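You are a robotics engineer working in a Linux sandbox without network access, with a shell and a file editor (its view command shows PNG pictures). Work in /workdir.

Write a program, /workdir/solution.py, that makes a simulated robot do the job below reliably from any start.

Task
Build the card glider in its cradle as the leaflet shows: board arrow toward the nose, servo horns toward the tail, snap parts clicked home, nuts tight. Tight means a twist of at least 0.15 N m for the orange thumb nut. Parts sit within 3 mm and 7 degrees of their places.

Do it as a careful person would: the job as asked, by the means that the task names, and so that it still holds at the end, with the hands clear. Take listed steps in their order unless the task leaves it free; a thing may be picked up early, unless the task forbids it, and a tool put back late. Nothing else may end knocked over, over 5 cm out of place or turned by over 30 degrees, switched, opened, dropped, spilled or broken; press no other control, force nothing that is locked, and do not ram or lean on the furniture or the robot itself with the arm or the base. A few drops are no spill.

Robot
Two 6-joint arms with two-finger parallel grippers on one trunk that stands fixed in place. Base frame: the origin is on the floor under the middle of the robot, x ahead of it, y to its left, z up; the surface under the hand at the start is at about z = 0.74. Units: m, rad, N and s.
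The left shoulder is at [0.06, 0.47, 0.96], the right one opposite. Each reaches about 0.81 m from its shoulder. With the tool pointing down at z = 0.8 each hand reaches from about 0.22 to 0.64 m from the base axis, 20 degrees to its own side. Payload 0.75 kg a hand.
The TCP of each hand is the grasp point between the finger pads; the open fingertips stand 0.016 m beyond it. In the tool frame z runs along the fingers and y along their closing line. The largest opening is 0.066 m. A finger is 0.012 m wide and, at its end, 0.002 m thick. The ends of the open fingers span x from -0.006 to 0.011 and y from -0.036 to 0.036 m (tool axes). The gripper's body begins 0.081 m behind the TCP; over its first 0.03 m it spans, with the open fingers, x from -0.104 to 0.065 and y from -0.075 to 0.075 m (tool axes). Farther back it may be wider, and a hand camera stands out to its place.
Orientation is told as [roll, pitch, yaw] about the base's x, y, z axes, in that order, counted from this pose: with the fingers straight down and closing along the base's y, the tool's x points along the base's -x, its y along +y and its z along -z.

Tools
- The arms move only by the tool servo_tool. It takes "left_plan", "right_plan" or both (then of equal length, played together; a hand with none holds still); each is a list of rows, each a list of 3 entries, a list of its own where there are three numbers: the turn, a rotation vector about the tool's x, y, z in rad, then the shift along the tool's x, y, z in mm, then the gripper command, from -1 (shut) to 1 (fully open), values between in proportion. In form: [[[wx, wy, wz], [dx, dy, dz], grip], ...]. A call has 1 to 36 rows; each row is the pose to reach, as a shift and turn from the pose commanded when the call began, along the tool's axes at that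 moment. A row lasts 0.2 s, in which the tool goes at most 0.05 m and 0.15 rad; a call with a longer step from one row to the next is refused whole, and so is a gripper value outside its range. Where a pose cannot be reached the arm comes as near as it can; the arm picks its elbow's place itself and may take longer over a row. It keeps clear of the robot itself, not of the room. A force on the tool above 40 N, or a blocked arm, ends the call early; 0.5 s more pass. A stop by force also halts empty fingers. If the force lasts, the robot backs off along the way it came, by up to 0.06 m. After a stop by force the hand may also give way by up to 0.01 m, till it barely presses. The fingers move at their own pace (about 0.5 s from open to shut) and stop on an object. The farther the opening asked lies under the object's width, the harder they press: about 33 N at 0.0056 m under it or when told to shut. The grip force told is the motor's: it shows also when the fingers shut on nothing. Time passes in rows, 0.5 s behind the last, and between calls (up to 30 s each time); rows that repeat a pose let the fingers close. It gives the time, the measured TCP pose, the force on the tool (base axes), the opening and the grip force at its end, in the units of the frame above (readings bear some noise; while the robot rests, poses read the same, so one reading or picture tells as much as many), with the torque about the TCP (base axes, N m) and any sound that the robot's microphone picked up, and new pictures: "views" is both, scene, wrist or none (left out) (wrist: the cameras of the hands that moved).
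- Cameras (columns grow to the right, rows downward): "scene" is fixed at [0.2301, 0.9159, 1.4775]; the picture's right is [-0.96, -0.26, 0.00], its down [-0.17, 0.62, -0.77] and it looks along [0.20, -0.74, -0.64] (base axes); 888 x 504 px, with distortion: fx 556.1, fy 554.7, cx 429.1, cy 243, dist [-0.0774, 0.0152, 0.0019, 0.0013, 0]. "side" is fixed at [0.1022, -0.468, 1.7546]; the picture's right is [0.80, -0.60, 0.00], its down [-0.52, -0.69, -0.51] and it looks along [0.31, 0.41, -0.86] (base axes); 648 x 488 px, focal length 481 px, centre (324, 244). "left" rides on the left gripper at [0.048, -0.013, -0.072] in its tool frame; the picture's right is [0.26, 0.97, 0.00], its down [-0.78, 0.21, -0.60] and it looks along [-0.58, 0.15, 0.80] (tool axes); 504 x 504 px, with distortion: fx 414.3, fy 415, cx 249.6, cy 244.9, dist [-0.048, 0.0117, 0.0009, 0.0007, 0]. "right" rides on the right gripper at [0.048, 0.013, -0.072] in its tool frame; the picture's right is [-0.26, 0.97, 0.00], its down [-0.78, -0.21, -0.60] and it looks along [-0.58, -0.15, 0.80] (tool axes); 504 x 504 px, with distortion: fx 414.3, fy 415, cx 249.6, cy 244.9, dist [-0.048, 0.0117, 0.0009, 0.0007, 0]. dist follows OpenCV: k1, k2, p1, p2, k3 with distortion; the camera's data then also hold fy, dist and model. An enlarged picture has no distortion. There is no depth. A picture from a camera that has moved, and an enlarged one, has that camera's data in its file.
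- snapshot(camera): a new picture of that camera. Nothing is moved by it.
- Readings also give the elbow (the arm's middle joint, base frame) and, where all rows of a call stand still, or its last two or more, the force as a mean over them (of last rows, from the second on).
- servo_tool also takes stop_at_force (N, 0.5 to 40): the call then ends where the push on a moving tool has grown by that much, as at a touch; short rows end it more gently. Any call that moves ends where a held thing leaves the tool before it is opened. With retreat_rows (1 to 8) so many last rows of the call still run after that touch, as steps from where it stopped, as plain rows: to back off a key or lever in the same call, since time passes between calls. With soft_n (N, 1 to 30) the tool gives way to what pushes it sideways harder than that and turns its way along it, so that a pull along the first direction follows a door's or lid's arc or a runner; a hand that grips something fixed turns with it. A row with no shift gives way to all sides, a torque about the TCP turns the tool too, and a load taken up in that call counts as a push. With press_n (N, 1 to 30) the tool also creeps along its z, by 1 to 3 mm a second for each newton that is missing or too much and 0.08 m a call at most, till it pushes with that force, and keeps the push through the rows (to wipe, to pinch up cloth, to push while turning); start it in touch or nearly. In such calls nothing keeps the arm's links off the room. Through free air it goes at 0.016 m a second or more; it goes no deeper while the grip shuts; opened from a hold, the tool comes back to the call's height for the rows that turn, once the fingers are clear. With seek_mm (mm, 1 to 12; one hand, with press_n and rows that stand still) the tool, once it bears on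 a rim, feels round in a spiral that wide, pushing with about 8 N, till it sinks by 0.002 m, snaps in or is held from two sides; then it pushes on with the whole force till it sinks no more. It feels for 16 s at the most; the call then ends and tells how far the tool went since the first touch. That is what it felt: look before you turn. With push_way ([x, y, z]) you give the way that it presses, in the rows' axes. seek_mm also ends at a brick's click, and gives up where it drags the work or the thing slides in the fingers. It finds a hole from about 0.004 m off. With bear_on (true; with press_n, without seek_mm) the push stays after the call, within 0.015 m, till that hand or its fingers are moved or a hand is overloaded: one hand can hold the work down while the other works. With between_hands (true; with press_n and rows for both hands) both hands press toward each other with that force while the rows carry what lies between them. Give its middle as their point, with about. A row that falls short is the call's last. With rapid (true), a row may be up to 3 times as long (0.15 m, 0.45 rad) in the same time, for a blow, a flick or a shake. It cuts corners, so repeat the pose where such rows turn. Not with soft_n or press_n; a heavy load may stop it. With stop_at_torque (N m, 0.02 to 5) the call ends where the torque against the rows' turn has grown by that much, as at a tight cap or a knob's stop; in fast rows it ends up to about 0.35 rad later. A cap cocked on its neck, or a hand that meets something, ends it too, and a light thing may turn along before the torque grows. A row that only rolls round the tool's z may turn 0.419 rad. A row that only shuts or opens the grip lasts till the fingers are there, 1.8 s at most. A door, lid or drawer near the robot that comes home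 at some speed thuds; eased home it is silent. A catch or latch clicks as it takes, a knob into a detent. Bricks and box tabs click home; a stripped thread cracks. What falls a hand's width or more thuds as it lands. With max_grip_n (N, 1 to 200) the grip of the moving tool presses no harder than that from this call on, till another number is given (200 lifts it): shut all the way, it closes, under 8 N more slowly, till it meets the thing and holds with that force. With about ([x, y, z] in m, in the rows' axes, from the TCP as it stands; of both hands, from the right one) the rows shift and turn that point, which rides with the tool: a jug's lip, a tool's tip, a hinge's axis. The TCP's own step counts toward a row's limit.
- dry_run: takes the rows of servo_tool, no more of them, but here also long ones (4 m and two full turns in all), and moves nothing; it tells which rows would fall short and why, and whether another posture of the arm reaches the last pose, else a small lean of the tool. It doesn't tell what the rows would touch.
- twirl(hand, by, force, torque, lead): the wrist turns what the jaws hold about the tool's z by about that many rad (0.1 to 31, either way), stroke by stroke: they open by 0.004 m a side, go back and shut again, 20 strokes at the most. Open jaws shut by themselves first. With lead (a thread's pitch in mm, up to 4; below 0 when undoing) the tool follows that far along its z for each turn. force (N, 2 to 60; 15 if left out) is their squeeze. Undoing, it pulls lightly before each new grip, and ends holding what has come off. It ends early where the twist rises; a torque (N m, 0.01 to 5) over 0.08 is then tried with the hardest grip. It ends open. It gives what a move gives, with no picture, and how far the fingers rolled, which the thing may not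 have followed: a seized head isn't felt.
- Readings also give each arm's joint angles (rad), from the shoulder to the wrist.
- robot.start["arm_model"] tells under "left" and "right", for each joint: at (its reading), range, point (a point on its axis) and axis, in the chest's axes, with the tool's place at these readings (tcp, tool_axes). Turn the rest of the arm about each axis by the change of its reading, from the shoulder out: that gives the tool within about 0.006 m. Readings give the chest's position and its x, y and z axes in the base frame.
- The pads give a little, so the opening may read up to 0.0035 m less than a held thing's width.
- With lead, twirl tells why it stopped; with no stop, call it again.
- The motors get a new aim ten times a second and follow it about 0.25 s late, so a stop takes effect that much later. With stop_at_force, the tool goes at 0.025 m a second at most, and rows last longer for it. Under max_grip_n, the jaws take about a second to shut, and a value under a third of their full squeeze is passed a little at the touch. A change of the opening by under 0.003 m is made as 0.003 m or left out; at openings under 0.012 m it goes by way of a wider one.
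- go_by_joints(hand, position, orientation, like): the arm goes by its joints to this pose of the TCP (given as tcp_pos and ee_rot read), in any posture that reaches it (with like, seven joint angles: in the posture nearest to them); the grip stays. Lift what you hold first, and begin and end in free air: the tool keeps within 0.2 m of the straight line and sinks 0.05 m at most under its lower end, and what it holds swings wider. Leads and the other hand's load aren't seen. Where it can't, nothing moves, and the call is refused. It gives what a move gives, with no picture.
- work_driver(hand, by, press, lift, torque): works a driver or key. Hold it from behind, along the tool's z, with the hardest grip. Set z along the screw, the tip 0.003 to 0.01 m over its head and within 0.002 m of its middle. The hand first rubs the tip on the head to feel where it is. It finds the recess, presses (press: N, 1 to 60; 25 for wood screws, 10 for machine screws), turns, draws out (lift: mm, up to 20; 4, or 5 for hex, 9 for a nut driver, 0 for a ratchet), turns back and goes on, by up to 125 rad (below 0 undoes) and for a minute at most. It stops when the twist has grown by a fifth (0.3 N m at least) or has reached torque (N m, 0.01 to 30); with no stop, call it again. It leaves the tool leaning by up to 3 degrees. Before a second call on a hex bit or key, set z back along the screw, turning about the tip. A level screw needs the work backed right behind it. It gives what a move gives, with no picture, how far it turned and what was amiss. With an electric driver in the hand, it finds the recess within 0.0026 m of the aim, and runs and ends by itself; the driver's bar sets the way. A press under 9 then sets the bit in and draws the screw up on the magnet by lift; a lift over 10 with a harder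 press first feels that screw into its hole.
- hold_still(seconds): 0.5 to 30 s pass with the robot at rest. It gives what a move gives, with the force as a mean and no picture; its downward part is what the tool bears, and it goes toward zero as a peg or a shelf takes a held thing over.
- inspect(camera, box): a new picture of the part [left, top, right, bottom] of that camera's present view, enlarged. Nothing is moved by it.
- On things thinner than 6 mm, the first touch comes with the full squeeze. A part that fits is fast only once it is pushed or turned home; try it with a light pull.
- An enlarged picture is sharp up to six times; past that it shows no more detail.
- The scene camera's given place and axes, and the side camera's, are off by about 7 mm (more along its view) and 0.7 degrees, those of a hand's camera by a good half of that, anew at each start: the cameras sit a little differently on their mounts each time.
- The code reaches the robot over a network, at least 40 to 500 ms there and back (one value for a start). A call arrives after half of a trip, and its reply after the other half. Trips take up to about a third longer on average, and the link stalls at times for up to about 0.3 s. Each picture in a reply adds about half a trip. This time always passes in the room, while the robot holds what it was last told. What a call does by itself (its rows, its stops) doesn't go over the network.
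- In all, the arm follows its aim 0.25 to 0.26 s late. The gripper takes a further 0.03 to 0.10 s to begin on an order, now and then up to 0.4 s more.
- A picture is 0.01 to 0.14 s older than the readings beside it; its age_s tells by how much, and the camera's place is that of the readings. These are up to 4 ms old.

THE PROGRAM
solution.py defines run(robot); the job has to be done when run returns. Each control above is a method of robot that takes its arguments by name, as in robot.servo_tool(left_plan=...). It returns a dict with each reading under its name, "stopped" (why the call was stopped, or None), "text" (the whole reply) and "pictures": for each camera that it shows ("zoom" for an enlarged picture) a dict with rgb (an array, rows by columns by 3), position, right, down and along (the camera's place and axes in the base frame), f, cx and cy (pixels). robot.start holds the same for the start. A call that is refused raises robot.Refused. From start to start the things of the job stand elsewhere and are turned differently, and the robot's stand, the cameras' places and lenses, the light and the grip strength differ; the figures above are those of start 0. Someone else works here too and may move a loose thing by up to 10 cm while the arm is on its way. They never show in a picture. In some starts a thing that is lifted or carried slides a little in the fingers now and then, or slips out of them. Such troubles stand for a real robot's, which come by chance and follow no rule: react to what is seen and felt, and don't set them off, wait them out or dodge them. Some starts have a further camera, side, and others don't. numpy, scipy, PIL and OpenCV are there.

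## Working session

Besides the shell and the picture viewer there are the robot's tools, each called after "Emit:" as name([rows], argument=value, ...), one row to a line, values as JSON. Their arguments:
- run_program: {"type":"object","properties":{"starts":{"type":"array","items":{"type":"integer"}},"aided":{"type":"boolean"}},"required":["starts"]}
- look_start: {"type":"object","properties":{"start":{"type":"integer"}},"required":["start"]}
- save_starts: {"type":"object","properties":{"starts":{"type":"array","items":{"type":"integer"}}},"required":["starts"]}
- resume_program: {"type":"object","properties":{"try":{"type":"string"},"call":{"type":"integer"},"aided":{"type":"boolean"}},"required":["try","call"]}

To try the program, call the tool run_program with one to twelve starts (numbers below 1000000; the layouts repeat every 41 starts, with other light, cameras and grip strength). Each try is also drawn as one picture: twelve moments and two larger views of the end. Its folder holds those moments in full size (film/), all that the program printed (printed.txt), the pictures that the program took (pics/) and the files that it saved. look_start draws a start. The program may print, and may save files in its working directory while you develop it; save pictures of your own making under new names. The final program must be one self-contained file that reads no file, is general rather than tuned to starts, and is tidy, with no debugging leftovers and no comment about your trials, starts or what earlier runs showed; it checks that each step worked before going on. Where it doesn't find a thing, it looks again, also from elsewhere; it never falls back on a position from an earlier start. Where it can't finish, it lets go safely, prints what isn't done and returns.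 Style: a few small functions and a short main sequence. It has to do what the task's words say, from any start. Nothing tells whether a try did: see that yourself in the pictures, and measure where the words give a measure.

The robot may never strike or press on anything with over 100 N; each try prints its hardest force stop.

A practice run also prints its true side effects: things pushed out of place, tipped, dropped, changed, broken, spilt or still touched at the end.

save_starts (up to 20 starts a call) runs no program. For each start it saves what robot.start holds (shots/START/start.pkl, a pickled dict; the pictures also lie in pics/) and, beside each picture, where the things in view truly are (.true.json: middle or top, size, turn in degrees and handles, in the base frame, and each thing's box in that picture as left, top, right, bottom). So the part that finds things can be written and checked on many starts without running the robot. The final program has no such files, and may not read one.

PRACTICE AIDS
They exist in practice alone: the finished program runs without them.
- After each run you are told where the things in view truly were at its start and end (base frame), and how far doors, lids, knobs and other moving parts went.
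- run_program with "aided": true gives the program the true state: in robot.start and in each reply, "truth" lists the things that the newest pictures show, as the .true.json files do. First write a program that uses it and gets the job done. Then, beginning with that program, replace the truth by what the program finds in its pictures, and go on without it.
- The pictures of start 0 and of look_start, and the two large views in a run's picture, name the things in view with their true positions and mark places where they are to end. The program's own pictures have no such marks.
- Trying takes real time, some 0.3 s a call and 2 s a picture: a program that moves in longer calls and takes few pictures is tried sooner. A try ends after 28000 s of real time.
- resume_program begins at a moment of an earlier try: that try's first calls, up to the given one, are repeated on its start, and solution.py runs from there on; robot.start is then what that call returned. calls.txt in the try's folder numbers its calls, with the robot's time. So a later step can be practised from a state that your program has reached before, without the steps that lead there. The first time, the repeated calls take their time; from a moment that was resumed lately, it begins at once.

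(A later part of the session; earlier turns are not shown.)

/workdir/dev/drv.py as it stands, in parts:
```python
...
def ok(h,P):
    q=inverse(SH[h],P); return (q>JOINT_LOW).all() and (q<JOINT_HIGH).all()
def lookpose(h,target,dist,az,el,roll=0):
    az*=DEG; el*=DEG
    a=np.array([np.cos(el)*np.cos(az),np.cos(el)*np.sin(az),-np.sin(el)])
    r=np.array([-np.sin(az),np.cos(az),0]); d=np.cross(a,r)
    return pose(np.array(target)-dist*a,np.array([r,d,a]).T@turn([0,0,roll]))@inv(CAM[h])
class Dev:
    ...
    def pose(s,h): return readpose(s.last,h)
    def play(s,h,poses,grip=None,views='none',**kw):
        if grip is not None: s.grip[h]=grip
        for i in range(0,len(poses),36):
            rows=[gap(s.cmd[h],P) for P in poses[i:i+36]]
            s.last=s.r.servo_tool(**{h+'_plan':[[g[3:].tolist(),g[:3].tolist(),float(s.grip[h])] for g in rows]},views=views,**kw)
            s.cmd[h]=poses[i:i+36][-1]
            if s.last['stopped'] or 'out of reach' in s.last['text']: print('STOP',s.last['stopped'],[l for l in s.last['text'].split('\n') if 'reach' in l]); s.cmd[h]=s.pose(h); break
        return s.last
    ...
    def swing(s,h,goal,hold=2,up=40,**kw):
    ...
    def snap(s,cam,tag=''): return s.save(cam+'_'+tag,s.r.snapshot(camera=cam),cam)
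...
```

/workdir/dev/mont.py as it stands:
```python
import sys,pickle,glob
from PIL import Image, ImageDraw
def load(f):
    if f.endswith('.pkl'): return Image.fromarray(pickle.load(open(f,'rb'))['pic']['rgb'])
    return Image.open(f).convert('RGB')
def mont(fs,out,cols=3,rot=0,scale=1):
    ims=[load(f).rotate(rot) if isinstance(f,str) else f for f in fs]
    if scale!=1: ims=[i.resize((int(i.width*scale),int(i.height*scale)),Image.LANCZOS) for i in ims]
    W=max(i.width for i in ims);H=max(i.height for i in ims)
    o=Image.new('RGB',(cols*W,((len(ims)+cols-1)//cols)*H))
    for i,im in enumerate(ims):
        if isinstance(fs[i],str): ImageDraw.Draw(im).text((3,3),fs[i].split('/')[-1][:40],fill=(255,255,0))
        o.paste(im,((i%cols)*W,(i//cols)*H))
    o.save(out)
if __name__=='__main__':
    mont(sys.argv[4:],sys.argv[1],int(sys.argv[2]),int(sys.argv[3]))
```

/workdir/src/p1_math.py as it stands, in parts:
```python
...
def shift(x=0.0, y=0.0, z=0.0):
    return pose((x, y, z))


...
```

```bash
cd /workdir; cat src/p3_see.py src/p4_kin.py dev/lib.py dev/drv.py
```

```text
# ---------------------------------------------------------------- fitting shapes to pictures


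class Picture:
    """A camera picture; `where` is the camera's pose in the base frame as far as it is known."""

    def __init__(self, data):
        self.rgb = np.asarray(data['rgb'], np.float32)
        self.smooth = cv2.GaussianBlur(self.rgb, (0, 0), 0.7)
        self.focal = np.array([data['f'], data.get('fy', data['f'])])
        self.centre = np.array([data['cx'], data['cy']])
        self.dist = np.array(data.get('dist', np.zeros(5)), float)
        axes = Rotation.from_matrix(np.array([data['right'], data['down'], data['along']]).T)
        self.where = pose(1000 * np.array(data['position']), axes.as_matrix())

    def bend(self, flat):
        k1, k2, p1, p2, _ = self.dist
        square = np.minimum((flat ** 2).sum(-1, keepdims=True), 2.5)
        return flat * (1 + k1 * square + k2 * square ** 2 + 2 * (flat @ (p2, p1))[..., None]) + square * (p2, p1)

    def pixels(self, points):
        local = carry(inv(self.where), points)
        return self.bend(local[..., :2] / np.maximum(local[..., 2:], 1)) * self.focal + self.centre

    def rays(self, pixels):
        flat = seen = (np.asarray(pixels, float) - self.centre) / self.focal
        for _ in range(4):
            flat = flat + seen - self.bend(flat)
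        return unit(np.insert(flat, 2, 1, axis=-1)) @ self.where[:3, :3].T

    def shows(self, pixels, margin=3):
        return ((pixels > margin) & (pixels < np.array(self.rgb.shape[1::-1]) - 1 - margin)).all(-1)


class Edges:
    """The visible edge points of a shape in a picture, with the edges found across each of them."""

    def __init__(self, picture, shape, where, others, span, spacing=5):
        self.picture, self.span = picture, span
        eye = picture.where[:3, 3]
        scale = norm(carry(where, shape.middle) - eye) / picture.focal[0]
        edge, fraction = shape.edge_samples(carry(inv(where), eye), spacing * scale)
        start, end = shape.corners[shape.edges[edge, 0]], shape.corners[shape.edges[edge, 1]]
        local = start + fraction[:, None] * (end - start)
        points = carry(where, local)
        across = unit(np.cross(points - eye, (end - start) @ where[:3, :3].T))
        depth, scene = norm(points - eye, axis=1), [(shape, where), *others]
        (far_a, colour_a, normal_a), (far_b, colour_b, normal_b) = (
            trace(scene, eye, unit(points + side * across - eye)) for side in (0.04, -0.04))
        differ = (colour_a != colour_b) | (abs(far_a - far_b) > 2) | ((normal_a * normal_b).sum(1) < 0.9)
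        keep = differ & (np.minimum(far_a, far_b) > depth - 0.6) & picture.shows(picture.pixels(points))
        self.edge, self.fraction, self.local = edge[keep], fraction[keep], local[keep]
        self.at = picture.pixels(points[keep])
        self.across = unit(picture.pixels(points[keep] + 0.1 * across[keep]) - self.at)
        self.contrast = np.log(COLOURS[colour_a[keep]] / COLOURS[colour_b[keep]])
        self.response = self.scan() if keep.any() else np.zeros((0, 2 * span + 1))
        self.slopes = np.stack([self.offsets(where @ nudge(step)) for step in np.eye(6) * 1e-4], 1) * 1e4

    def offsets(self, where):
        return ((self.picture.pixels(carry(where, self.local)) - self.at) * self.across).sum(1)

    def scan(self):
        steps = np.arange(-self.span - 1, self.span + 2)[None, :, None]
        line = self.at[:, None] + steps * self.across[:, None]
        along = self.across[:, None, ::-1] * (1, -1)
        profile = sum(cv2.remap(self.picture.smooth, (line + side * along).astype(np.float32), None,
                                cv2.INTER_LINEAR, borderMode=cv2.BORDER_REPLICATE) for side in (-1.5, 0, 1.5)) / 3
        change = profile[:, 2:] - profile[:, :-2]
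        level = np.sqrt(profile[:, self.span + 1].mean(-1, keepdims=True) + 30)
        expected = (change * unit(self.contrast)[:, None]).sum(-1)
        clear = norm(self.contrast, axis=1, keepdims=True) > 1.0
        return np.where(clear, np.maximum(expected, 0), norm(change, axis=-1)) / level

    def peaks(self):
        """Offsets and weights (0 to 1) of the local maxima of each response."""
        left, middle, right = self.response[:, :-2], self.response[:, 1:-1], self.response[:, 2:]
        weight = np.where((middle > left) & (middle >= right), middle ** 2 / (middle ** 2 + 1.0), 0)
        fine = 0.5 * (left - right) / np.minimum(left - 2 * middle + right, -1e-6)
        offset = np.arange(1 - self.span, self.span) + np.clip(fine, -0.5, 0.5)
        best = np.argsort(-weight, axis=1)[:, :6]
        return np.take_along_axis(offset, best, 1), np.take_along_axis(weight, best, 1)


def best_nudge(slopes, offset, weight, middle, spread, span):
    """The nudge that lays most edge points on found edges, with its score and information matrix."""
    stiffness = inv(spread)
    guesses = np.zeros((1, 6))
    if span > 6:
        drawn = np.random.default_rng(0).normal(size=(1500, 6)) @ np.linalg.cholesky(spread).T + middle
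        lags = np.arange(-span, span + 1)
        table = (weight[..., None] * np.exp(-0.5 * ((offset[..., None] - lags) / (span / 7)) ** 2)).max(1)
        index = np.clip(np.rint(drawn @ slopes.T).astype(int) + span, 0, 2 * span)
        guesses = np.vstack([guesses, drawn[np.argsort(-table[np.arange(len(table)), index].sum(1))[:24]]])
    for width in np.geomspace(max(span / 6, 1.0), 0.7, 7):
        moved = guesses @ slopes.T
        pull = weight * np.exp(-0.5 * ((offset - moved[..., None]) / width) ** 2)
        aim = offset[np.arange(len(offset)), pull.argmax(2)]
        pull = pull.max(2)
        weighted = slopes.T * pull[:, None] / (1.5 * width) ** 2
        information = weighted @ slopes
        guesses = np.linalg.solve(information + stiffness,
                                  weighted @ aim[..., None] + (stiffness @ middle)[:, None])[..., 0]
    away = guesses - middle
    best = np.argmax(pull.sum(1) - ((away @ stiffness) * away).sum(1))
    return guesses[best], pull[best].mean(), information[best]


class Fit:
    """The pose of a shape that agrees best with the edges in some pictures, near a guess."""

    def __init__(self, views, shape, guess, spread, spans=(20, 8, 4)):
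        self.where, self.score, self.count, self.spread = guess, 0.0, 0, spread
        for span in spans:
            found = [Edges(picture, shape, self.where, others, span) for picture, others in views]
            self.count = sum(len(edges.at) for edges in found)
            if self.count < 12:
                self.score = 0.0
                return
            offset, weight = map(np.vstack, zip(*(edges.peaks() for edges in found)))
            step, self.score, information = best_nudge(
                np.vstack([edges.slopes for edges in found]), offset, weight, gap(self.where, guess), spread, span)
            self.where, self.spread = self.where @ nudge(step), inv(information + inv(spread))


# ---------------------------------------------------------------- arm geometry

UPPER_ARM, FOREARM, HAND, ELBOW_OFFSET = 305.9, 300.0, 199.7, 0.1974
DOWN = spin(y=np.pi)
JOINT_LOW = np.array([-3.0, -1.75, 0.3, -3.0, -1.8, -3.0])
JOINT_HIGH = np.array([3.0, 1.2, 2.9, 3.0, 2.15, 3.0])


def forward(shoulder, joints):
    heading, lift, elbow, twist, pitch, roll = joints
    return (pose(shoulder) @ spin(z=heading) @ spin(y=lift + ELBOW_OFFSET) @ shift(z=UPPER_ARM)
            @ spin(y=elbow - ELBOW_OFFSET) @ spin(z=twist) @ shift(z=FOREARM) @ spin(y=pitch)
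            @ spin(z=roll) @ shift(z=HAND))


def inverse(shoulder, tool):
    """Joint angles (elbow up, wrist bent down) that give a tool pose; a far pose leaves the elbow straight."""
    wrist = tool[:3, 3] - HAND * tool[:3, 2] - shoulder
    heading = np.arctan2(wrist[1], wrist[0])
    bend = np.arccos(np.clip((wrist @ wrist - UPPER_ARM ** 2 - FOREARM ** 2) / (2 * UPPER_ARM * FOREARM), -1, 1))
    lean = (np.arctan2(norm(wrist[:2]), wrist[2])
            - np.arctan2(FOREARM * np.sin(bend), UPPER_ARM + FOREARM * np.cos(bend)))
    rest = turn((0, -lean - bend, 0)) @ turn((0, 0, -heading)) @ tool[:3, :3]
    return np.array([heading, lean - ELBOW_OFFSET, bend + ELBOW_OFFSET, np.arctan2(rest[1, 2], rest[0, 2]),
                     np.arccos(np.clip(rest[2, 2], -1, 1)), np.arctan2(rest[2, 1], -rest[2, 0])])


import sys,glob,pickle,os
sys.path.insert(0,'/workdir/dev')
def source(names): return ''.join(open(f'/workdir/src/{n}.py').read() for n in names)
exec(source(['p1_math','p0_col','p2_shape','p3_see']))
from PIL import Image
from mont import mont
def loadrec(pat):
    f=sorted(glob.glob(pat))[0]; d=pickle.load(open(f,'rb')); p=Picture(d['pic']); p.rec=d; p.file=f; return p
def overlay(p,scene,k=2,rot=True,crop=None,span=4):
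    im=cv2.resize(p.rgb.astype(np.uint8),None,fx=k,fy=k,interpolation=cv2.INTER_CUBIC)
    for i,(sh,w) in enumerate(scene):
        e=Edges(p,sh,w,scene[:i]+scene[i+1:],span,spacing=3)
        for u in e.at: cv2.circle(im,tuple(int(x) for x in np.round(((u+0.5)*k-0.5)*8)),6,[(255,0,0),(255,255,0),(0,255,255),(255,0,255)][i%4],-1,cv2.LINE_AA,3)
    if crop: im=im[crop[1]*k:crop[3]*k,crop[0]*k:crop[2]*k]
    im=Image.fromarray(im)
    return im.rotate(180) if rot else im
from lib import *
exec(source(['p4_kin']))
import time
SH={'left':np.array([60,470,960.]),'right':np.array([60,-470,960.])}
CAM={'left':pose([48,-13,-72],Rotation.from_matrix(np.array([[0.26,0.97,0],[-0.78,0.21,-0.60],[-0.58,0.15,0.80]]).T).as_matrix()),
     'right':pose([48,13,-72],Rotation.from_matrix(np.array([[-0.26,0.97,0],[-0.78,-0.21,-0.60],[-0.58,-0.15,0.80]]).T).as_matrix())}
def readpose(r,h): return pose(1000*np.array(r[h+'_tcp_pos']),Rotation.from_euler('xyz',r[h+'_ee_rot']).as_matrix())@DOWN
def readq(r,h):
    q=np.array(r[h+'_joint angles']); s=1 if h=='left' else -1
    return np.array([-s*q[0],q[1],q[3],-s*q[4],q[5],-s*q[6]])
def ok(h,P):
    q=inverse(SH[h],P); return (q>JOINT_LOW).all() and (q<JOINT_HIGH).all()
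def lookpose(h,target,dist,az,el,roll=0):
    az*=DEG; el*=DEG
    a=np.array([np.cos(el)*np.cos(az),np.cos(el)*np.sin(az),-np.sin(el)])
    r=np.array([-np.sin(az),np.cos(az),0]); d=np.cross(a,r)
    return pose(np.array(target)-dist*a,np.array([r,d,a]).T@turn([0,0,roll]))@inv(CAM[h])
class Dev:
    def __init__(s,robot):
        s.r=robot; s.last=robot.start; s.cmd={h:s.pose(h) for h in SH}; s.grip={'left':1,'right':1}; s.n=0
    def pose(s,h): return readpose(s.last,h)
    def play(s,h,poses,grip=None,views='none',**kw):
        if grip is not None: s.grip[h]=grip
        for i in range(0,len(poses),36):
            rows=[gap(s.cmd[h],P) for P in poses[i:i+36]]
            s.last=s.r.servo_tool(**{h+'_plan':[[g[3:].tolist(),g[:3].tolist(),float(s.grip[h])] for g in rows]},views=views,**kw)
            s.cmd[h]=poses[i:i+36][-1]
            if s.last['stopped'] or 'out of reach' in s.last['text']: print('STOP',s.last['stopped'],[l for l in s.last['text'].split('\n') if 'reach' in l]); s.cmd[h]=s.pose(h); break
        return s.last
    def line(s,h,goal,step=30,ang=0.12,hold=2,**kw):
        g=gap(s.cmd[h],goal); n=int(max(1,np.ceil(norm(g[:3])/step),np.ceil(norm(g[3:])/ang)))
        return s.play(h,[s.cmd[h]@nudge(g*min(1,(i+1)/n)) for i in range(n+hold)],**kw)
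    def swing(s,h,goal,hold=2,up=40,**kw):
        a,b=inverse(SH[h],s.cmd[h]),inverse(SH[h],goal); n=2
        while True:
            ps=[shift(z=up*np.sin(np.pi*t))@forward(SH[h],a+(b-a)*t) for t in np.linspace(0,1,n+1)]
            gs=np.array([gap(p,q) for p,q in zip(ps,ps[1:])])
            if norm(gs[:,:3],axis=1).max()<40 and norm(gs[:,3:],axis=1).max()<0.14: break
            n+=1
        for i in range(1,len(ps),18): r=s.play(h,ps[i:i+18]+([goal]*hold if i+18>=len(ps) else []),**kw)
        return r
    def save(s,tag,r,cam):
        p=r['pictures'][cam]
        d={'tag':tag,'pic':p,'read':{k:v for k,v in s.last.items() if k not in('pictures','arm_model')},'truth':r.get('truth'),'cmd':{k:v.copy() for k,v in s.cmd.items()}}
        pickle.dump(d,open(f'rec{s.n:03d}_{tag}.pkl','wb')); s.n+=1
        return p
    def snap(s,cam,tag=''): return s.save(cam+'_'+tag,s.r.snapshot(camera=cam),cam)
    def zoom(s,cam,box,tag=''): return s.save(cam+'Z_'+tag,s.r.inspect(camera=cam,box=[int(b) for b in box]),'zoom')
if __name__=='__main__':
    for f in sorted(glob.glob('/workdir/runs/005_start0/rec*left_*')):
        r=pickle.load(open(f,'rb'))['read']
        for h in SH: print(np.round(gap(forward(SH[h],readq(r,h)),readpose(r,h)),3),np.round(inverse(SH[h],readpose(r,h))-readq(r,h),3))
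```

```bash
cd /workdir; cat dev/geo.py; cat solution.py
```

```text
from lib import *
class NS(dict):
    __getattr__=dict.__getitem__
FUS=NS(L=85,W=42,t=2.5,H=51,F=24,B=20,bx0=29.6,bx1=66.6,by=33.3,ft=3,bz=29.4,rx0=-67.3,rx1=-40.3,ry=20.3,lc=-4.3,lx=16,ly0=18.6,ly1=26.5,lz=31,
 sx0=-12.5,sx1=47.5,sy=72,sz=41,sz0=31,px0=-63.5,px1=-26.3,py=68,pz=49,pz0=26.5,ix0=-59.5,ix1=-31,iy0=49.5,iy1=63.3,stx=32.6,sty=58.4,stz=63.5,pnx=-0.7,pnz=55.5,pr=3,sr=3,
 tx=-114,ty=14,tz=26.5,tz0=19,gx0=-107,gx1=-94,gy=7,gz=40.7,nx=114,ny=14,nz=26.5,hx0=94,hx1=107,hy=7,hz=40.7,ly=23,lr=2.5,lpz=37,gc=1.5,
 cx0=-280,cx1=125,cy=55,cz=10,wx0=-2,wx1=33,wy=150,wz=10,ky0=128,ky1=146,kz=41,kx0=-2,kx1=33,ox0=-255,ox1=-230,oy=15,oz=26)
def fus(p):
    peg=lambda x0,x1,y,z0,z1: np.vstack([box((x0,x1),both(y),(z0,z1-p.gc)),box((x0+p.gc,x1-p.gc),both(y-p.gc),(z1,))])
    return dict(white=[*frame(both(p.L),both(p.W),both(p.L-p.t),both(p.W-p.t),(p.B,p.H)),box(both(p.L),both(p.W),(p.B,p.F)),
      *frame((p.bx0,p.bx1),both(p.by),(p.bx0+p.ft,p.bx1-p.ft),both(p.by-p.ft),(p.F,p.bz)),
      *frame((p.rx0,p.rx1),both(p.ry),(p.rx0+p.ft,p.rx1-p.ft),both(p.ry-p.ft),(p.F,p.bz)),
      box((p.tx,-p.L),both(p.ty),(p.tz0,p.tz)),box((p.L,p.nx),both(p.ny),(p.tz0,p.nz)),peg(p.gx0,p.gx1,p.gy,p.tz,p.gz),peg(p.hx0,p.hx1,p.hy,p.nz,p.hz),
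      *mirrored(box(both(p.lx,p.lc),(p.ly0,p.ly1),(p.F,p.lz)),box((p.sx0,p.sx1),(p.W,p.sy),(p.sz0,p.sz)),
        *frame((p.px0,p.px1),(p.W,p.py),(p.ix0,p.ix1),(p.iy0,p.iy1),(p.pz0,p.pz)),box((p.px0,p.px1),(p.W,p.py),(p.pz0,p.pz0+3)),
        round_solid(p.pnx,p.sty,(p.pr,p.sz),(p.pr,p.pnz-3),(p.pr/2,p.pnz)),round_solid(p.lc,p.ly,(p.lr,p.lz),(p.lr,p.lpz-2),(p.lr/2,p.lpz)))],
      steel=mirrored(round_solid(p.stx,p.sty,(p.sr,p.sz),(p.sr,p.stz-1.5),(p.sr-1,p.stz))),
      wood=[box((p.cx0,p.cx1),both(p.cy),(0,p.cz)),box((p.wx0,p.wx1),both(p.wy),(0,p.wz)),*mirrored(box((p.kx0,p.kx1),(p.ky0,p.ky1),(p.wz,p.kz))),box((p.ox0,p.ox1),both(p.oy),(p.cz,p.oz))])
def bundle(build,P,pics,wheres,fixed=(),iters=6,sig=2.0,span=5,groups=None,extra=None,verbose=True):
    """wheres: object pose per picture group (updated in place); fits dims P"""
    keys=[k for k in P if k not in fixed]; P0=np.array([P[k] for k in keys],float)
    groups=groups or list(range(len(pics))); G=max(groups)+1
    for it in range(iters):
        S=Shape(**build(P)); cor=lambda q: np.vstack([s for g in build(q).values() for s in g])
        dC=np.stack([(cor(NS({**P,k:P[k]+1e-3}))-S.corners)/1e-3 for k in keys],-1)
        Js=[];off=[];wt=[]
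        for p,g in zip(pics,groups):
            w=wheres[g]; e=Edges(p,S,w,extra(p,w) if extra else [],span*(2 if p.focal[0]>700 else 1),spacing=4)
            if len(e.at)<5: continue
            d=dC[S.edges[e.edge,0]]*(1-e.fraction[:,None,None])+dC[S.edges[e.edge,1]]*e.fraction[:,None,None]
            J=np.zeros((len(e.at),len(keys)+6*G)); J[:,:len(keys)]=np.einsum('ni,nik->nk',e.slopes[:,:3],d); J[:,len(keys)+6*g:len(keys)+6*g+6]=e.slopes
            o,ww=e.peaks(); Js.append(J);off.append(o);wt.append(ww)
        J=np.vstack(Js);o=np.vstack(off);w=np.vstack(wt); x=np.zeros(J.shape[1])
        prior=np.r_[np.full(len(keys),1/sig**2),np.tile([.01,.01,.01,100,100,100],G)]; mean=np.r_[P0-np.array([P[k] for k in keys]),np.zeros(6*G)]
        for width in np.geomspace(max(1,span*0.8*(1-it/max(1,iters-2))),0.8,8):
            pull=w*np.exp(-.5*((o-(J@x)[:,None])/width)**2); aim=o[np.arange(len(o)),pull.argmax(1)]; pull=pull.max(1)
            A=(J.T*pull)@J+np.diag(prior); x=np.linalg.solve(A,J.T@(pull*aim)+prior*mean)
        for k,dx in zip(keys,x): P[k]+=dx
        for g in range(G): wheres[g]=wheres[g]@nudge(x[len(keys)+6*g:][:6])
    sd=np.sqrt(np.diag(inv(A)))
    if verbose: print('score',round(pull.mean(),3),len(pull),','.join(f'{k}={P[k]:.2f}'+('?' if s>0.35 else '') for k,s in zip(keys,sd)))
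    return P
BOOM=NS(L=84.5,W=14,H=24,p0=-72.5,p1=-46.5,pr=3,pz=44,a0=-25,a1=4,b0=18,b1=47,c0=61,c1=76,py=7,cy=7.5,pf=3)
def boom(p):
    xs=[(-p.L,p.a0),(p.a1,p.b0),(p.b1,p.c0),(p.c1,p.L)]
    return dict(white=[*[box(x,both(p.W),(0,p.H)) for x in xs],*mirrored(box((p.a0,p.b1),(p.py,p.W),(0,p.H)),box((p.c0,p.c1),(p.cy,p.W),(0,p.H))),box((p.a0,p.b1),both(p.W),(0,p.pf)),
       *[round_solid(x,0,(p.pr,p.H),(p.pr,p.pz-3),(p.pr/2,p.pz)) for x in (p.p0,p.p1)]])
TAIL=NS(L=23,W=11,H=10,h=13,r=3.4,r0=-33,r1=23,t0=-33,t1=-5,S=75,z0=0,z1=4,k=7.5)
def tail(p):
    return dict(white=[box(both(p.L),both(p.W),(0,p.H))],hole=[spot(s*p.h,0,p.r,p.H) for s in (1,-1)],
      card=mirrored(slab([(p.r0,p.W),(p.r1-p.k,p.W),(p.t1-p.k,p.S),(p.t0,p.S)],(p.z0,p.z1))),black=mirrored(slab([(p.r1,p.W),(p.r1-p.k,p.W),(p.t1-p.k,p.S),(p.t1,p.S)],(p.z0,p.z1))))
FIN=NS(L=24,W=9,H=14,h=13,r=3.4,r0=-24,r1=22,t0=-24,t1=-2,S=72,y=2)
def fin(p):
    return dict(orange=[box(both(p.L),both(p.W),(0,p.H))],hole=[spot(s*p.h,0,p.r,0) for s in (1,-1)],
      card=[np.array([(x,y,z) for x,z in [(p.r0,p.H),(p.r1,p.H),(p.t1,p.S),(p.t0,p.S)] for y in both(p.y)])])
HATCH=NS(L=85,W=42,z0=5,z1=7,hx=22,hy=7,H=23,ax=70,ay0=36,ay1=39,bx0=79,bx1=82,by=30,hc=0)
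def hatch(p):
    return dict(glass=[box(both(p.L),both(p.W),(p.z0,p.z1))],black=[box(both(p.hx,p.hc),both(p.hy),(p.z1,p.H))])
def hatch_lips(p):
    return dict(hole=[*mirrored(box(both(p.ax),(p.ay0,p.ay1),(0,p.z0))),box((p.bx0,p.bx1),both(p.by),(0,p.z0)),box((-p.bx1,-p.bx0),both(p.by),(0,p.z0))],black=[box(both(p.hx,p.hc),both(p.hy),(p.z1,p.H))])
WING=NS(L=28,W=14,H=10,h=17,r=3.4,r0=-50,r1=44,t0=-50,t1=-2,S=124,z0=0,z1=4,k=9,hy=0)
def wing(p,side=1):
    d=dict(white=[box(both(p.L),both(p.W),(0,p.H))],hole=[spot(s*p.h,p.hy,p.r,p.H) for s in (1,-1)],
      card=[slab([(p.r0,p.W),(p.r1-p.k,p.W),(p.t1-p.k,p.S),(p.t0,p.S)],(p.z0,p.z1))],black=[slab([(p.r1,p.W),(p.r1-p.k,p.W),(p.t1-p.k,p.S),(p.t1,p.S)],(p.z0,p.z1))])
    return {k:[s*(1,side,1) for s in v] for k,v in d.items()}
SERVO=NS(L=14,W=6.5,H=27,T=18.5,t0=20,t1=22,gx=-7.5,gr=6,gz=31,hr=3.5,hz=35,hx=-21.5,hw=2.3,h0=33,h1=34.5,lx=10,l0=6,l1=14,c=1)
def servo(p):
    return dict(grey=[np.vstack([box(both(p.L),both(p.W),(p.c,p.H)),box(both(p.L-p.c),both(p.W-p.c),(0,))]),box(both(p.T),both(p.W),(p.t0,p.t1)),round_solid(p.gx,0,(p.gr,p.H),(p.gr,p.gz))],
      white=[round_solid(p.gx,0,(p.hr,p.gz),(p.hr,p.hz)),box((p.hx,p.gx),both(p.hw),(p.h0,p.h1))],label=[box(both(p.lx),both(p.W+0.01),(p.l0,p.l1))])
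BOARD=NS(L=20,W=29,t=1.6,h0=15.3,hy=24,H=10.6,oy=23,r=3,a0=-11,a1=0.5,a2=12.5,aw=3,ah=8,ay=-5,cx0=-12,cx1=-1,cy0=4,cy1=15,cz=3)
def board(p):
    z=(p.t,p.t+0.01)
    return dict(pcb=[box(both(p.L),both(p.W),(0,p.t))],black=[box((p.h0,p.L),both(p.hy),(p.t,p.H)),box((-p.L,-p.h0),both(p.hy),(p.t,p.H)),box((p.cx0,p.cx1),(p.cy0,p.cy1),(p.t,p.cz))],
      white=[box((p.a0,p.a1),both(p.aw,p.ay),z),slab([(p.a1,p.ay-p.ah),(p.a1,p.ay+p.ah),(p.a2,p.ay)],z)],hole=[spot(0,s*p.oy,p.r,p.t) for s in (1,-1)])
BAT=NS(L=15,W=30,H=22,c=2,b=1.5); RX=NS(L=10,W=17,H=20,c=1.5,b=1.5)
def brick(p,col):
    return {col:[np.vstack([box(both(p.L),both(p.W),(p.b,p.H-p.c)),box(both(p.L-p.c),both(p.W-p.c),(p.H,)),box(both(p.L-p.b),both(p.W-p.b),(0,))])]}
NUT=NS(R=12,r=7,z=6,H=18,h=3.2)
def nut(p): return dict(orange=[round_solid(0,0,(p.R,p.z),(p.R,p.H),sides=20),round_solid(0,0,(p.r,0),(p.r,p.z))],hole=[spot(0,0,p.h,p.H)])
NOSE=NS(x0=-29.5,x1=-4,x2=15.5,x3=29.5,w0=28,w2=18,w3=7,H=24,b2=1,t2=20,b3=4,t3=12,c0=3.5,c2=3.5,c3=2)
def nose(p):
    ring=lambda x,w,b,t,c: np.vstack([box((x,),both(w),(b+c,t-c)),box((x,),both(w-c),(b,t))])
    r=[ring(p.x0,p.w0,0,p.H,p.c0),ring(p.x1,p.w0,0,p.H,p.c0),ring(p.x2,p.w2,p.b2,p.t2,p.c2),ring(p.x3,p.w3,p.b3,p.t3,p.c3)]
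    return dict(orange=[np.vstack(r)])
def truthpose(t,S,tilt=0):
    M=shift(*(1000*np.array(t['centre'])))@spin(z=t['yaw']*DEG)@spin(x=tilt*DEG)@shift(*-S.middle); return M
def camdoubt(p,where,mm,deg): return doubt(mm,deg,inv(where)@p.where@shift(z=87))
def findtruth(p,name,i=0): return [t for t in p.rec['truth'] if name in t['name']][i]
BOOM.update(H=22,a0=-24.9,a1=3.9,b0=19.1,b1=47.9,c0=62.2,c1=76.8,py=6.9,cy=7.3)
TAIL.update(L=22,r=3.5,r0=-32,r1=24,t0=-32,t1=-6,z1=3,k=9)
FIN.update(L=22,r=3.7,r0=-24,r1=22,t0=-26,t1=-6,y=1.5)
HATCH.update(hx=20,hy=6,z0=6,z1=8)
FIN.update(r0=-22,r=3.8)
HATCH.update(hx=22,hy=7,z0=5,z1=7.0)
WING.update(L=30,r=3.7,r0=-51,r1=43,t0=-41,t1=1,z1=3,h=17,hx=-2)
def wing(p,side=1):
    d=dict(white=[box(both(p.L),both(p.W),(0,p.H))],hole=[spot(s*p.h+p.hx,p.hy,p.r,p.H) for s in (1,-1)],
      card=[slab([(p.r0,p.W),(p.r1-p.k,p.W),(p.t1-p.k,p.S),(p.t0,p.S)],(p.z0,p.z1))],black=[slab([(p.r1,p.W),(p.r1-p.k,p.W),(p.t1-p.k,p.S),(p.t1,p.S)],(p.z0,p.z1))])
    return {k:[s*(1,side,1) for s in v] for k,v in d.items()}
SERVO.update(T=19,t0=19,t1=21,gr=6.2,hr=3.6,hx=-21,hw=2.5,l0=5.5,l1=15.5)
BAT.update(c=1.5); RX.update(c=0.8)
NOSE.update(x1=-4.5,w2=19,t2=19,b2=0.2,b3=2,t3=12,c0=4,c2=4,c3=3.5,d0=2,d2=2,d3=2)
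def nose(p):
    ring=lambda x,w,b,t,c,d: np.vstack([box((x,),both(w),(b+d,t-c)),box((x,),both(w-c),(t,)),box((x,),both(w-d),(b,))])
    r=[ring(p.x0,p.w0,0,p.H,p.c0,p.d0),ring(p.x1,p.w0,0,p.H,p.c0,p.d0),ring(p.x2,p.w2,p.b2,p.t2,p.c2,p.d2),ring(p.x3,p.w3,p.b3,p.t3,p.c3,p.d3)]
    return dict(orange=[np.vstack(r)])
def widefit(p,S,M,r=(-14,-7,0,7,14),others=[]):
    k=p.focal[0]/414; best=None
    for a in r:
        for b in r:
            M1=shift(*(p.where[:3,0]*a+p.where[:3,1]*b))@M
            f=Fit([(p,others)],S,M1,camdoubt(p,M,3,1.5),(int(10*k),int(5*k),4))
            if best is None or f.score>best.score: best=f
    return best
import sys; sys.path.insert(0,'/workdir/dev')
from drv import *
def run(robot):
    d=Dev(robot)
    tr=robot.start['truth']
    d.swing('right',pose([300,-350,1050])@DOWN)
    def shoot(h,name,c,views,halves):
        if isinstance(c,int): c=1000*np.array([t for t in tr if name in t['name']][c]['centre'])
        for az,el,dist in views:
            P=lookpose(h,c,dist,az,el)
            if not ok(h,P): print('skip',name,az,el); continue
            r=d.swing(h,P)
            for half in halves:
                if half>200: d.snap(h,f"{name}{az}_{el}")
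                else: d.zoom(h,[250-half,245-half,250+half,245+half],f"{name}{az}_{el}")
    shoot('left','boom',0,[(0,80,270),(0,45,250),(-90,50,260),(-90,80,260),(-45,35,260),(60,45,260),(135,50,260)],[150])
    shoot('left','tailplane',0,[(0,85,250),(0,50,240),(78,45,240),(-102,35,260)],[150])
    shoot('left','fin',0,[(0,85,240),(-45,45,240),(45,45,240),(135,45,240),(-135,45,240),(45,30,260)],[90])
    shoot('left','hatch',0,[(0,60,270),(-22,40,270),(68,50,270),(-60,45,270),(20,28,290)],[160])
    shoot('left','cradle',[455,250,760],[(0,55,300),(-90,40,300),(-45,40,300),(180,60,300)],[252])
    d.swing('left',pose([300,350,1050])@DOWN)
    shoot('right','cradle',[455,0,770],[(90,55,260),(45,45,260),(90,30,280),(0,40,260),(135,45,260)],[252,100])
```

View /workdir/start0/pics/000_scene.png

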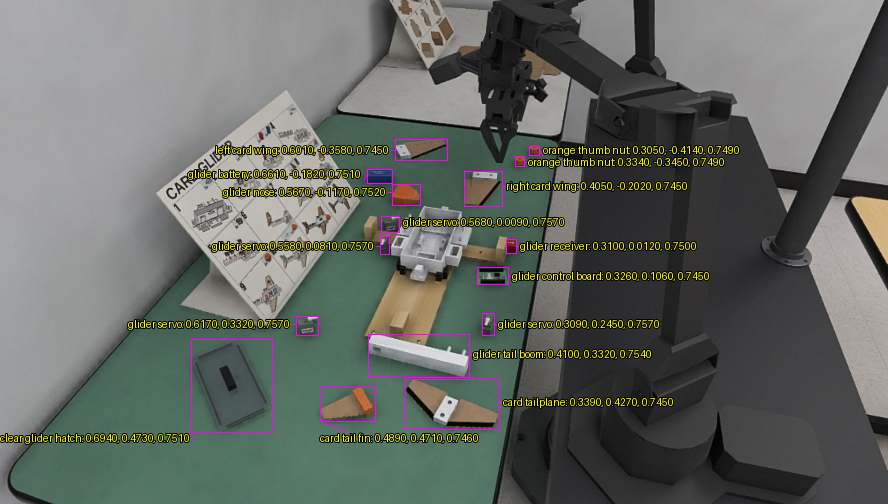

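View /workdir/start0/pics/000_left.png

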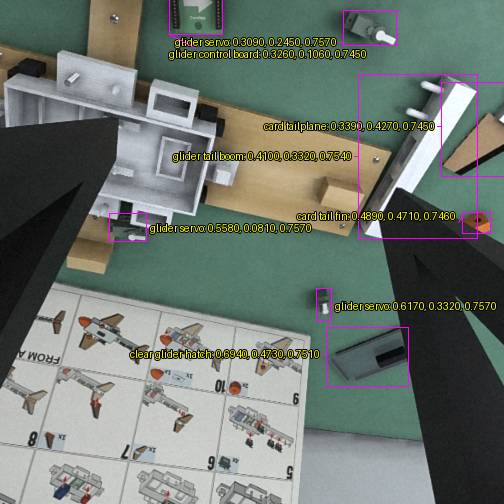

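```bash
cd /workdir; cat dev/mont.py; ls runs/005_start0 runs/006_start0 runs/007_start1 | head -150; cat shots/0/pics/000_scene.true.json | head -c 2500
```

```text
import sys,pickle,glob
from PIL import Image, ImageDraw
def load(f):
    if f.endswith('.pkl'): return Image.fromarray(pickle.load(open(f,'rb'))['pic']['rgb'])
    return Image.open(f).convert('RGB')
def mont(fs,out,cols=3,rot=0,scale=1):
    ims=[load(f).rotate(rot) if isinstance(f,str) else f for f in fs]
    if scale!=1: ims=[i.resize((int(i.width*scale),int(i.height*scale)),Image.LANCZOS) for i in ims]
    W=max(i.width for i in ims);H=max(i.height for i in ims)
    o=Image.new('RGB',(cols*W,((len(ims)+cols-1)//cols)*H))
    for i,im in enumerate(ims):
        if isinstance(fs[i],str): ImageDraw.Draw(im).text((3,3),fs[i].split('/')[-1][:40],fill=(255,255,0))
        o.paste(im,((i%cols)*W,(i//cols)*H))
    o.save(out)
if __name__=='__main__':
    mont(sys.argv[4:],sys.argv[1],int(sys.argv[2]),int(sys.argv[3]))
runs/005_start0:
calls.txt
film
film.png
pics
printed.txt
rec000_left_fus0_55.pkl
rec001_leftZ_fus.pkl
rec002_leftZ_fus.pkl
rec003_left_fus-45_55.pkl
rec004_leftZ_fus.pkl
rec005_leftZ_fus.pkl
rec006_left_fus-90_50.pkl
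rec007_leftZ_fus.pkl
rec008_leftZ_fus.pkl
rec009_left_fus-180_70.pkl
rec010_leftZ_fus.pkl
rec011_leftZ_fus.pkl
rec012_left_fus-45_30.pkl
rec013_leftZ_fus.pkl
rec014_leftZ_fus.pkl
rec015_left_fus0_25.pkl
rec016_leftZ_fus.pkl
rec017_leftZ_fus.pkl
rec018_left_fus-90_25.pkl
rec019_leftZ_fus.pkl
rec020_leftZ_fus.pkl
solution.py

runs/006_start0:
calls.txt
film
film.png
pics
printed.txt
rec000_leftZ_board15_80.pkl
rec001_leftZ_board15_50.pkl
rec002_leftZ_board-75_50.pkl
rec003_leftZ_board-75_22.pkl
rec004_leftZ_board-160_50.pkl
rec005_leftZ_servo-5_85.pkl
rec006_leftZ_servo-5_50.pkl
rec007_leftZ_servo-5_22.pkl
rec008_leftZ_servo-95_25.pkl
rec009_leftZ_servo-140_50.pkl
rec010_leftZ_servo85_50.pkl
rec011_left_boom88_85.pkl
rec012_left_boom88_45.pkl
rec013_left_boom-92_45.pkl
rec014_left_boom-2_45.pkl
rec015_left_boom-92_25.pkl
rec016_left_tailplane-12_85.pkl
rec017_left_tailplane-12_50.pkl
rec018_left_tailplane78_45.pkl
rec019_left_tailplane-102_30.pkl
rec020_leftZ_fin0_85.pkl
rec021_leftZ_fin-45_45.pkl
rec022_leftZ_fin45_45.pkl
rec023_leftZ_fin135_45.pkl
rec024_leftZ_fin-135_40.pkl
rec025_leftZ_fin45_25.pkl
rec026_left_hatch0_60.pkl
rec027_left_hatch48_50.pkl
rec028_left_hatch-42_45.pkl
rec029_left_hatch48_25.pkl
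rec030_right_right card8_85.pkl
rec031_right_right card8_50.pkl
rec032_right_right card98_45.pkl
rec033_right_right card-82_45.pkl
rec034_right_right card98_25.pkl
rec035_rightZ_nose0_60.pkl
rec036_rightZ_nose45_45.pkl
rec037_rightZ_nose90_50.pkl
rec038_rightZ_nose0_25.pkl
rec039_rightZ_nose90_25.pkl
rec040_rightZ_battery15_50.pkl
rec041_rightZ_battery60_40.pkl
rec042_rightZ_battery15_25.pkl
rec043_right_left card33_70.pkl
rec044_right_left card33_45.pkl
rec045_right_left card-57_45.pkl
rec046_rightZ_nut0_85.pkl
rec047_rightZ_nut0_50.pkl
rec048_rightZ_nut0_25.pkl
rec049_rightZ_receiver12_70.pkl
rec050_rightZ_receiver50_45.pkl
rec051_rightZ_receiver102_35.pkl
solution.py

runs/007_start1:
calls.txt
film
film.png
pics
printed.txt
rec000_leftZ_boom0_80.pkl
rec001_leftZ_boom0_45.pkl
rec002_leftZ_boom-90_50.pkl
rec003_leftZ_boom-90_80.pkl
rec004_leftZ_boom-45_35.pkl
rec005_leftZ_boom60_45.pkl
rec006_leftZ_boom135_50.pkl
rec007_leftZ_tailplane0_85.pkl
rec008_leftZ_tailplane0_50.pkl
rec009_leftZ_tailplane78_45.pkl
rec010_leftZ_tailplane-102_35.pkl
rec011_leftZ_fin0_85.pkl
rec012_leftZ_fin-45_45.pkl
rec013_leftZ_fin45_45.pkl
rec014_leftZ_fin135_45.pkl
rec015_leftZ_fin-135_45.pkl
rec016_leftZ_fin45_30.pkl
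rec017_leftZ_hatch0_60.pkl
rec018_leftZ_hatch-22_40.pkl
rec019_leftZ_hatch68_50.pkl
rec020_leftZ_hatch-60_45.pkl
rec021_leftZ_hatch20_28.pkl
rec022_left_cradle0_55.pkl
rec023_left_cradle-90_40.pkl
rec024_left_cradle-45_40.pkl
rec025_left_cradle180_60.pkl
rec026_right_cradle90_55.pkl
rec027_rightZ_cradle90_55.pkl
rec028_right_cradle45_45.pkl
rec029_rightZ_cradle45_45.pkl
rec030_right_cradle90_30.pkl
rec031_rightZ_cradle90_30.pkl
rec032_right_cradle0_40.pkl
rec033_rightZ_cradle0_40.pkl
solution.py
{"time_s": 0.0, "things": [{"name": "glider battery", "centre": [0.661, -0.182, 0.751], "size": [0.03, 0.06, 0.022], "yaw": -75.0, "tilt": 0, "foot_top_z": [0.74, 0.762], "box": [367, 169, 392, 183]}, {"name": "glider receiver", "centre": [0.31, 0.012, 0.75], "size": [0.02, 0.034, 0.02], "yaw": -78.0, "tilt": 0, "foot_top_z": [0.74, 0.76], "box": [506, 239, 516, 253]}, {"name": "card tailplane", "centre": [0.339, 0.427, 0.745], "size": [0.056, 0.15, 0.01], "yaw": 78.0, "tilt": 0, "foot_top_z": [0.74, 0.75], "box": [405, 379, 499, 429]}, {"name": "glider servo", "centre": [0.617, 0.332, 0.757], "size": [0.04, 0.013, 0.035], "yaw": 27.0, "tilt": 0, "foot_top_z": [0.74, 0.775], "box": [296, 316, 318, 335]}, {"name": "glider servo", "centre": [0.568, 0.009, 0.757], "size": [0.04, 0.013, 0.035], "yaw": 29.0, "tilt": 0, "foot_top_z": [0.74, 0.775], "box": [381, 216, 399, 232]}, {"name": "glider servo", "centre": [0.558, 0.081, 0.757], "size": [0.04, 0.013, 0.035], "yaw": -82.0, "tilt": 0, "foot_top_z": [0.74, 0.775], "box": [380, 236, 389, 254]}, {"name": "glider servo", "centre": [0.309, 0.245, 0.757], "size": [0.04, 0.013, 0.035], "yaw": -95.0, "tilt": 0, "foot_top_z": [0.74, 0.775], "box": [482, 313, 494, 335]}, {"name": "left card wing", "centre": [0.601, -0.358, 0.745], "size": [0.094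, 0.138, 0.01], "yaw": 123.0, "tilt": 0, "foot_top_z": [0.74, 0.75], "box": [395, 139, 447, 160]}, {"name": "right card wing", "centre": [0.405, -0.202, 0.745], "size": [0.094, 0.138, 0.01], "yaw": -172.0, "tilt": 0, "foot_top_z": [0.74, 0.75], "box": [464, 171, 502, 206]}, {"name": "glider control board", "centre": [0.326, 0.106, 0.745], "size": [0.04, 0.058, 0.011], "yaw": 105.0, "tilt": 0, "foot_top_z": [0.74, 0.751], "box": [477, 267, 508, 284]}, {"name": "glider tail boom", "centre": [0.41, 0.332, 0.754], "size": [0.169, 0.028, 0.044], "yaw": -2.0, "tilt": 90, "foot_top_z": [0.74, 0.768], "box": [368, 334, 469, 377]}, {"name": "card tail fin", "centre": [0.489, 0.471, 0.746], "size": [0.048, 0.018, 0.072], "yaw": 136.0, "tilt": 97, "foot_top_z": [0.733, 0.76], "box": [320, 387, 375, 421]}, {"name": "glider nose", "centre": [0.567, -0.117, 0.752], "size": [0.059, 0.056, 0.024], "yaw": -180.0, "tilt": 0, "foot_top_z": [0.74, 0.764], "box": [392, 184, 420, 205]}, {"name": "clear glider hatch", "centre": [0.694, 0.473, 0.751], "size": [0.17, 0.084, 0.023], "yaw": -42.0, "tilt": 0, "foot_top_z": [0.74, 0.763], "box": [191, 339, 272, 432]}, {"name": "orange thumb nut", "centre":
```

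```bash
cd /workdir; python3 - <<'E'
import pickle
d=pickle.load(open('runs/005_start0/rec000_left_fus0_55.pkl','rb'))
for k,v in d['read'].items():
    if k!='truth': print(k,v)
print({k:v for k,v in d['pic'].items() if k!='rgb'})
import json,glob
print(sorted({t['foot_top_z'][0] for f in glob.glob('shots/*/pics/000_scene.true.json') for t in json.load(open(f))['things'] if 'battery' in t['name']}))
E
cat > solution.py <<'E'
import sys; sys.path.insert(0,'/workdir/dev')
from drv import *
def run(robot):
    d=Dev(robot); log=[]; t0=time.time()
    def rec(tag,h):
        log.append((tag,h,d.cmd[h].copy(),{k:v for k,v in d.last.items() if k not in('pictures','arm_model','truth')}))
    d.swing('right',pose([300,-350,1050])@DOWN); rec('park','right')
    h='left'
    P=pose([430,120,900])@DOWN
    d.swing(h,P); rec('arrive',h)
    d.play(h,[P]*5); rec('wait',h)
    for ax in range(3):
        for s in [1.5]*6+[-1.5]*12+[1.5]*6:
            P=shift(*(np.eye(3)[ax]*s))@P; d.play(h,[P]); rec(f'ax{ax}',h)
    print('steps',time.time()-t0)
    for g in (1,0.5,0,-0.5,-1):
        d.play(h,[d.cmd[h]],grip=g); rec('grip',h); d.snap(h,f'grip{g}')
    print('grip',time.time()-t0)
    c=np.array([440,30,780])
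    for h,views in (('left',[(0,55,300),(-45,55,260),(-90,50,260),(-45,80,330),(-135,65,260),(-180,70,260),(-45,35,260),(0,80,420),(-90,75,400),(45,70,260),(-20,45,200)]),
                    ('right',[(0,55,300),(45,55,260),(90,50,260),(45,80,330),(135,65,260),(180,70,260),(45,35,260),(0,80,420),(90,75,400),(-45,70,260),(20,45,200)])):
        d.grip[h]=-1
        for az,el,dist in views:
            P=lookpose(h,c,dist,az,el)
            if not ok(h,P): print('skip',az,el); continue
            d.swing(h,P); rec('look',h); d.snap(h,f'cal{az}_{el}')
        d.swing(h,pose([300,350*(1 if h=='left' else -1),1050])@DOWN)
    print('cal',time.time()-t0)
    pickle.dump(log,open('log.pkl','wb'))
E
```

```text
stopped None
clock 5.1
left_tcp_pos [0.3657, 0.0472, 0.9091]
left_ee_rot [-0.002, 0.03, -0.251]
left_force [-9.0, 13.2, -0.7]
left_mean force [-8.71, 12.25, -0.32]
left_ft_torque [0.35, 0.11, -0.01]
left_gripper_width 0.066
left_gripper_force 0.1
left_joint angles [0.937, 0.66, 0.0, 1.086, 0.021, 1.419, 0.682]
left_elbow [0.1971, 0.284, 1.1611]
right_tcp_pos [0.3023, -0.3499, 1.0501]
right_ee_rot [0.011, 0.0, 0.0]
right_force [7.6, 4.0, 2.8]
right_mean force [7.74, 4.52, 1.87]
right_ft_torque [0.04, -0.3, -0.02]
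right_gripper_width 0.066
right_gripper_force 0.0
right_joint angles [0.452, -0.295, 0.0, 1.913, 0.01, 1.518, 0.452]
right_elbow [0.033, -0.483, 1.2638]
left joints allow a turn about the tool's z of [3.665, -2.269]
chest position [-0.0001, 0.0001, 0.96]
chest axes [[1.0, 0.0, 0.0], [0.0, 1.0, 0.0], [0.0, 0.0, 1.0]]
{'position': array([0.3182, 0.0465, 0.9829]), 'right': array([-0.0086,  0.9999,  0.0057]), 'down': array([0.8192, 0.0038, 0.5735]), 'along': array([ 0.5734,  0.0096, -0.8191]), 'f': 414.3, 'cx': 249.6, 'cy': 244.9, 'fy': 415.0, 'dist': array([-0.048 ,  0.0117,  0.0009,  0.0007,  0.    ]), 'model': 'radial', 'age_s': 0.024}
[0.74]
```

Emit:
run_program(starts=[0,1], aided=true)

```text
start 0: the program ran to its end; ended at 110 s after 109 calls; force stops 0; side effects: none; picture: runs/008_start0/film.png
truly, at the start (base frame, m): glider battery middle [0.661, -0.182, 0.751], turned -75.0 degrees; glider receiver middle [0.31, 0.012, 0.75], turned -78.0 degrees; card tailplane middle [0.339, 0.427, 0.745], turned 78.0 degrees; glider servo middle [0.617, 0.332, 0.757], turned 27.0 degrees; glider servo middle [0.568, 0.009, 0.757], turned 29.0 degrees; glider servo middle [0.558, 0.081, 0.757], turned -82.0 degrees; glider servo middle [0.309, 0.245, 0.757], turned -95.0 degrees; left card wing middle [0.601, -0.358, 0.745], turned 123.0 degrees; right card wing middle [0.405, -0.202, 0.745], turned -172.0 degrees; glider control board middle [0.326, 0.106, 0.745], turned 105.0 degrees; glider tail boom middle [0.41, 0.332, 0.754], turned -2.0 degrees; card tail fin middle [0.489, 0.471, 0.746], turned 136.0 degrees; glider nose middle [0.567, -0.117, 0.752], turned -180.0 degrees; clear glider hatch middle [0.694, 0.473, 0.751], turned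 -42.0 degrees; orange thumb nut middle [0.305, -0.414, 0.749], turned 128.0 degrees; orange thumb nut middle [0.334, -0.345, 0.749], turned 118.0 degrees
truly, at the end (base frame, m): glider battery middle [0.661, -0.182, 0.751], turned -75.0 degrees; glider receiver middle [0.31, 0.012, 0.75], turned -78.0 degrees; card tailplane middle [0.339, 0.427, 0.745], turned 78.0 degrees; glider servo middle [0.617, 0.332, 0.757], turned 27.0 degrees; glider servo middle [0.568, 0.009, 0.757], turned 29.0 degrees; glider servo middle [0.558, 0.081, 0.757], turned -82.0 degrees; glider servo middle [0.309, 0.245, 0.757], turned -95.0 degrees; left card wing middle [0.601, -0.358, 0.745], turned 123.0 degrees; right card wing middle [0.405, -0.202, 0.745], turned -172.0 degrees; glider control board middle [0.326, 0.106, 0.745], turned 105.0 degrees; glider tail boom middle [0.41, 0.332, 0.754], turned -2.0 degrees; card tail fin middle [0.489, 0.471, 0.746], turned 136.0 degrees; glider nose middle [0.567, -0.117, 0.752], turned -180.0 degrees; clear glider hatch middle [0.694, 0.473, 0.751], turned -42.0 degrees; orange thumb nut middle [0.305, -0.414, 0.749], turned 128.0 degrees; orange thumb nut middle [0.334, -0.345, 0.749], turned 118.0 degrees
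steps 80.3176805973053
grip 92.72514224052429
skip -45 80
skip -180 70
skip 0 80
skip -90 75
skip 45 70
skip 45 80
skip 135 65
skip 180 70
skip 0 80
skip 90 75
skip -45 70
cal 152.3772897720337

start 1: the program ran to its end; ended at 124 s after 109 calls; force stops 0; side effects: none; picture: runs/008_start1/film.png
truly, at the start (base frame, m): glider battery middle [0.281, -0.335, 0.751], turned 130.0 degrees; glider receiver middle [0.516, 0.069, 0.75], turned 1.0 degrees; card tailplane middle [0.378, 0.404, 0.745], turned -8.0 degrees; glider servo middle [0.432, 0.282, 0.757], turned 174.0 degrees; glider servo middle [0.302, 0.037, 0.757], turned 48.0 degrees; glider servo middle [0.295, -0.061, 0.757], turned -40.0 degrees; glider servo middle [0.305, 0.13, 0.757], turned 76.0 degrees; left card wing middle [0.477, -0.237, 0.745], turned -78.0 degrees; right card wing middle [0.271, -0.215, 0.745], turned 119.0 degrees; glider control board middle [0.636, 0.34, 0.745], turned -166.0 degrees; glider tail boom middle [0.482, 0.438, 0.762], turned -96.0 degrees; card tail fin middle [0.271, 0.31, 0.746], turned 25.0 degrees; glider nose middle [0.486, -0.4, 0.752], turned 133.0 degrees; clear glider hatch middle [0.592, 0.536, 0.751], turned -112.0 degrees; orange thumb nut middle [0.508, -0.095, 0.749], turned 176.0 degrees; orange thumb nut middle [0.621, -0.292, 0.749], turned -71.0 degrees
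truly, at the end (base frame, m): glider battery middle [0.281, -0.335, 0.751], turned 130.0 degrees; glider receiver middle [0.516, 0.069, 0.75], turned 1.0 degrees; card tailplane middle [0.378, 0.404, 0.745], turned -8.0 degrees; glider servo middle [0.432, 0.282, 0.757], turned 174.0 degrees; glider servo middle [0.302, 0.037, 0.757], turned 48.0 degrees; glider servo middle [0.295, -0.061, 0.757], turned -40.0 degrees; glider servo middle [0.305, 0.13, 0.757], turned 76.0 degrees; left card wing middle [0.477, -0.237, 0.745], turned -78.0 degrees; right card wing middle [0.271, -0.215, 0.745], turned 119.0 degrees; glider control board middle [0.636, 0.34, 0.745], turned -166.0 degrees; glider tail boom middle [0.482, 0.438, 0.762], turned -96.0 degrees; card tail fin middle [0.271, 0.31, 0.746], turned 25.0 degrees; glider nose middle [0.486, -0.4, 0.752], turned 133.0 degrees; clear glider hatch middle [0.592, 0.536, 0.751], turned -112.0 degrees; orange thumb nut middle [0.508, -0.095, 0.749], turned 176.0 degrees; orange thumb nut middle [0.621, -0.292, 0.749], turned -71.0 degrees
steps 89.13315391540527
grip 102.92499709129333
skip -45 80
skip -180 70
skip 0 80
skip -90 75
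skip 45 70
skip 45 80
skip 135 65
skip 180 70
skip 0 80
skip 90 75
skip -45 70
cal 159.00441718101501
```

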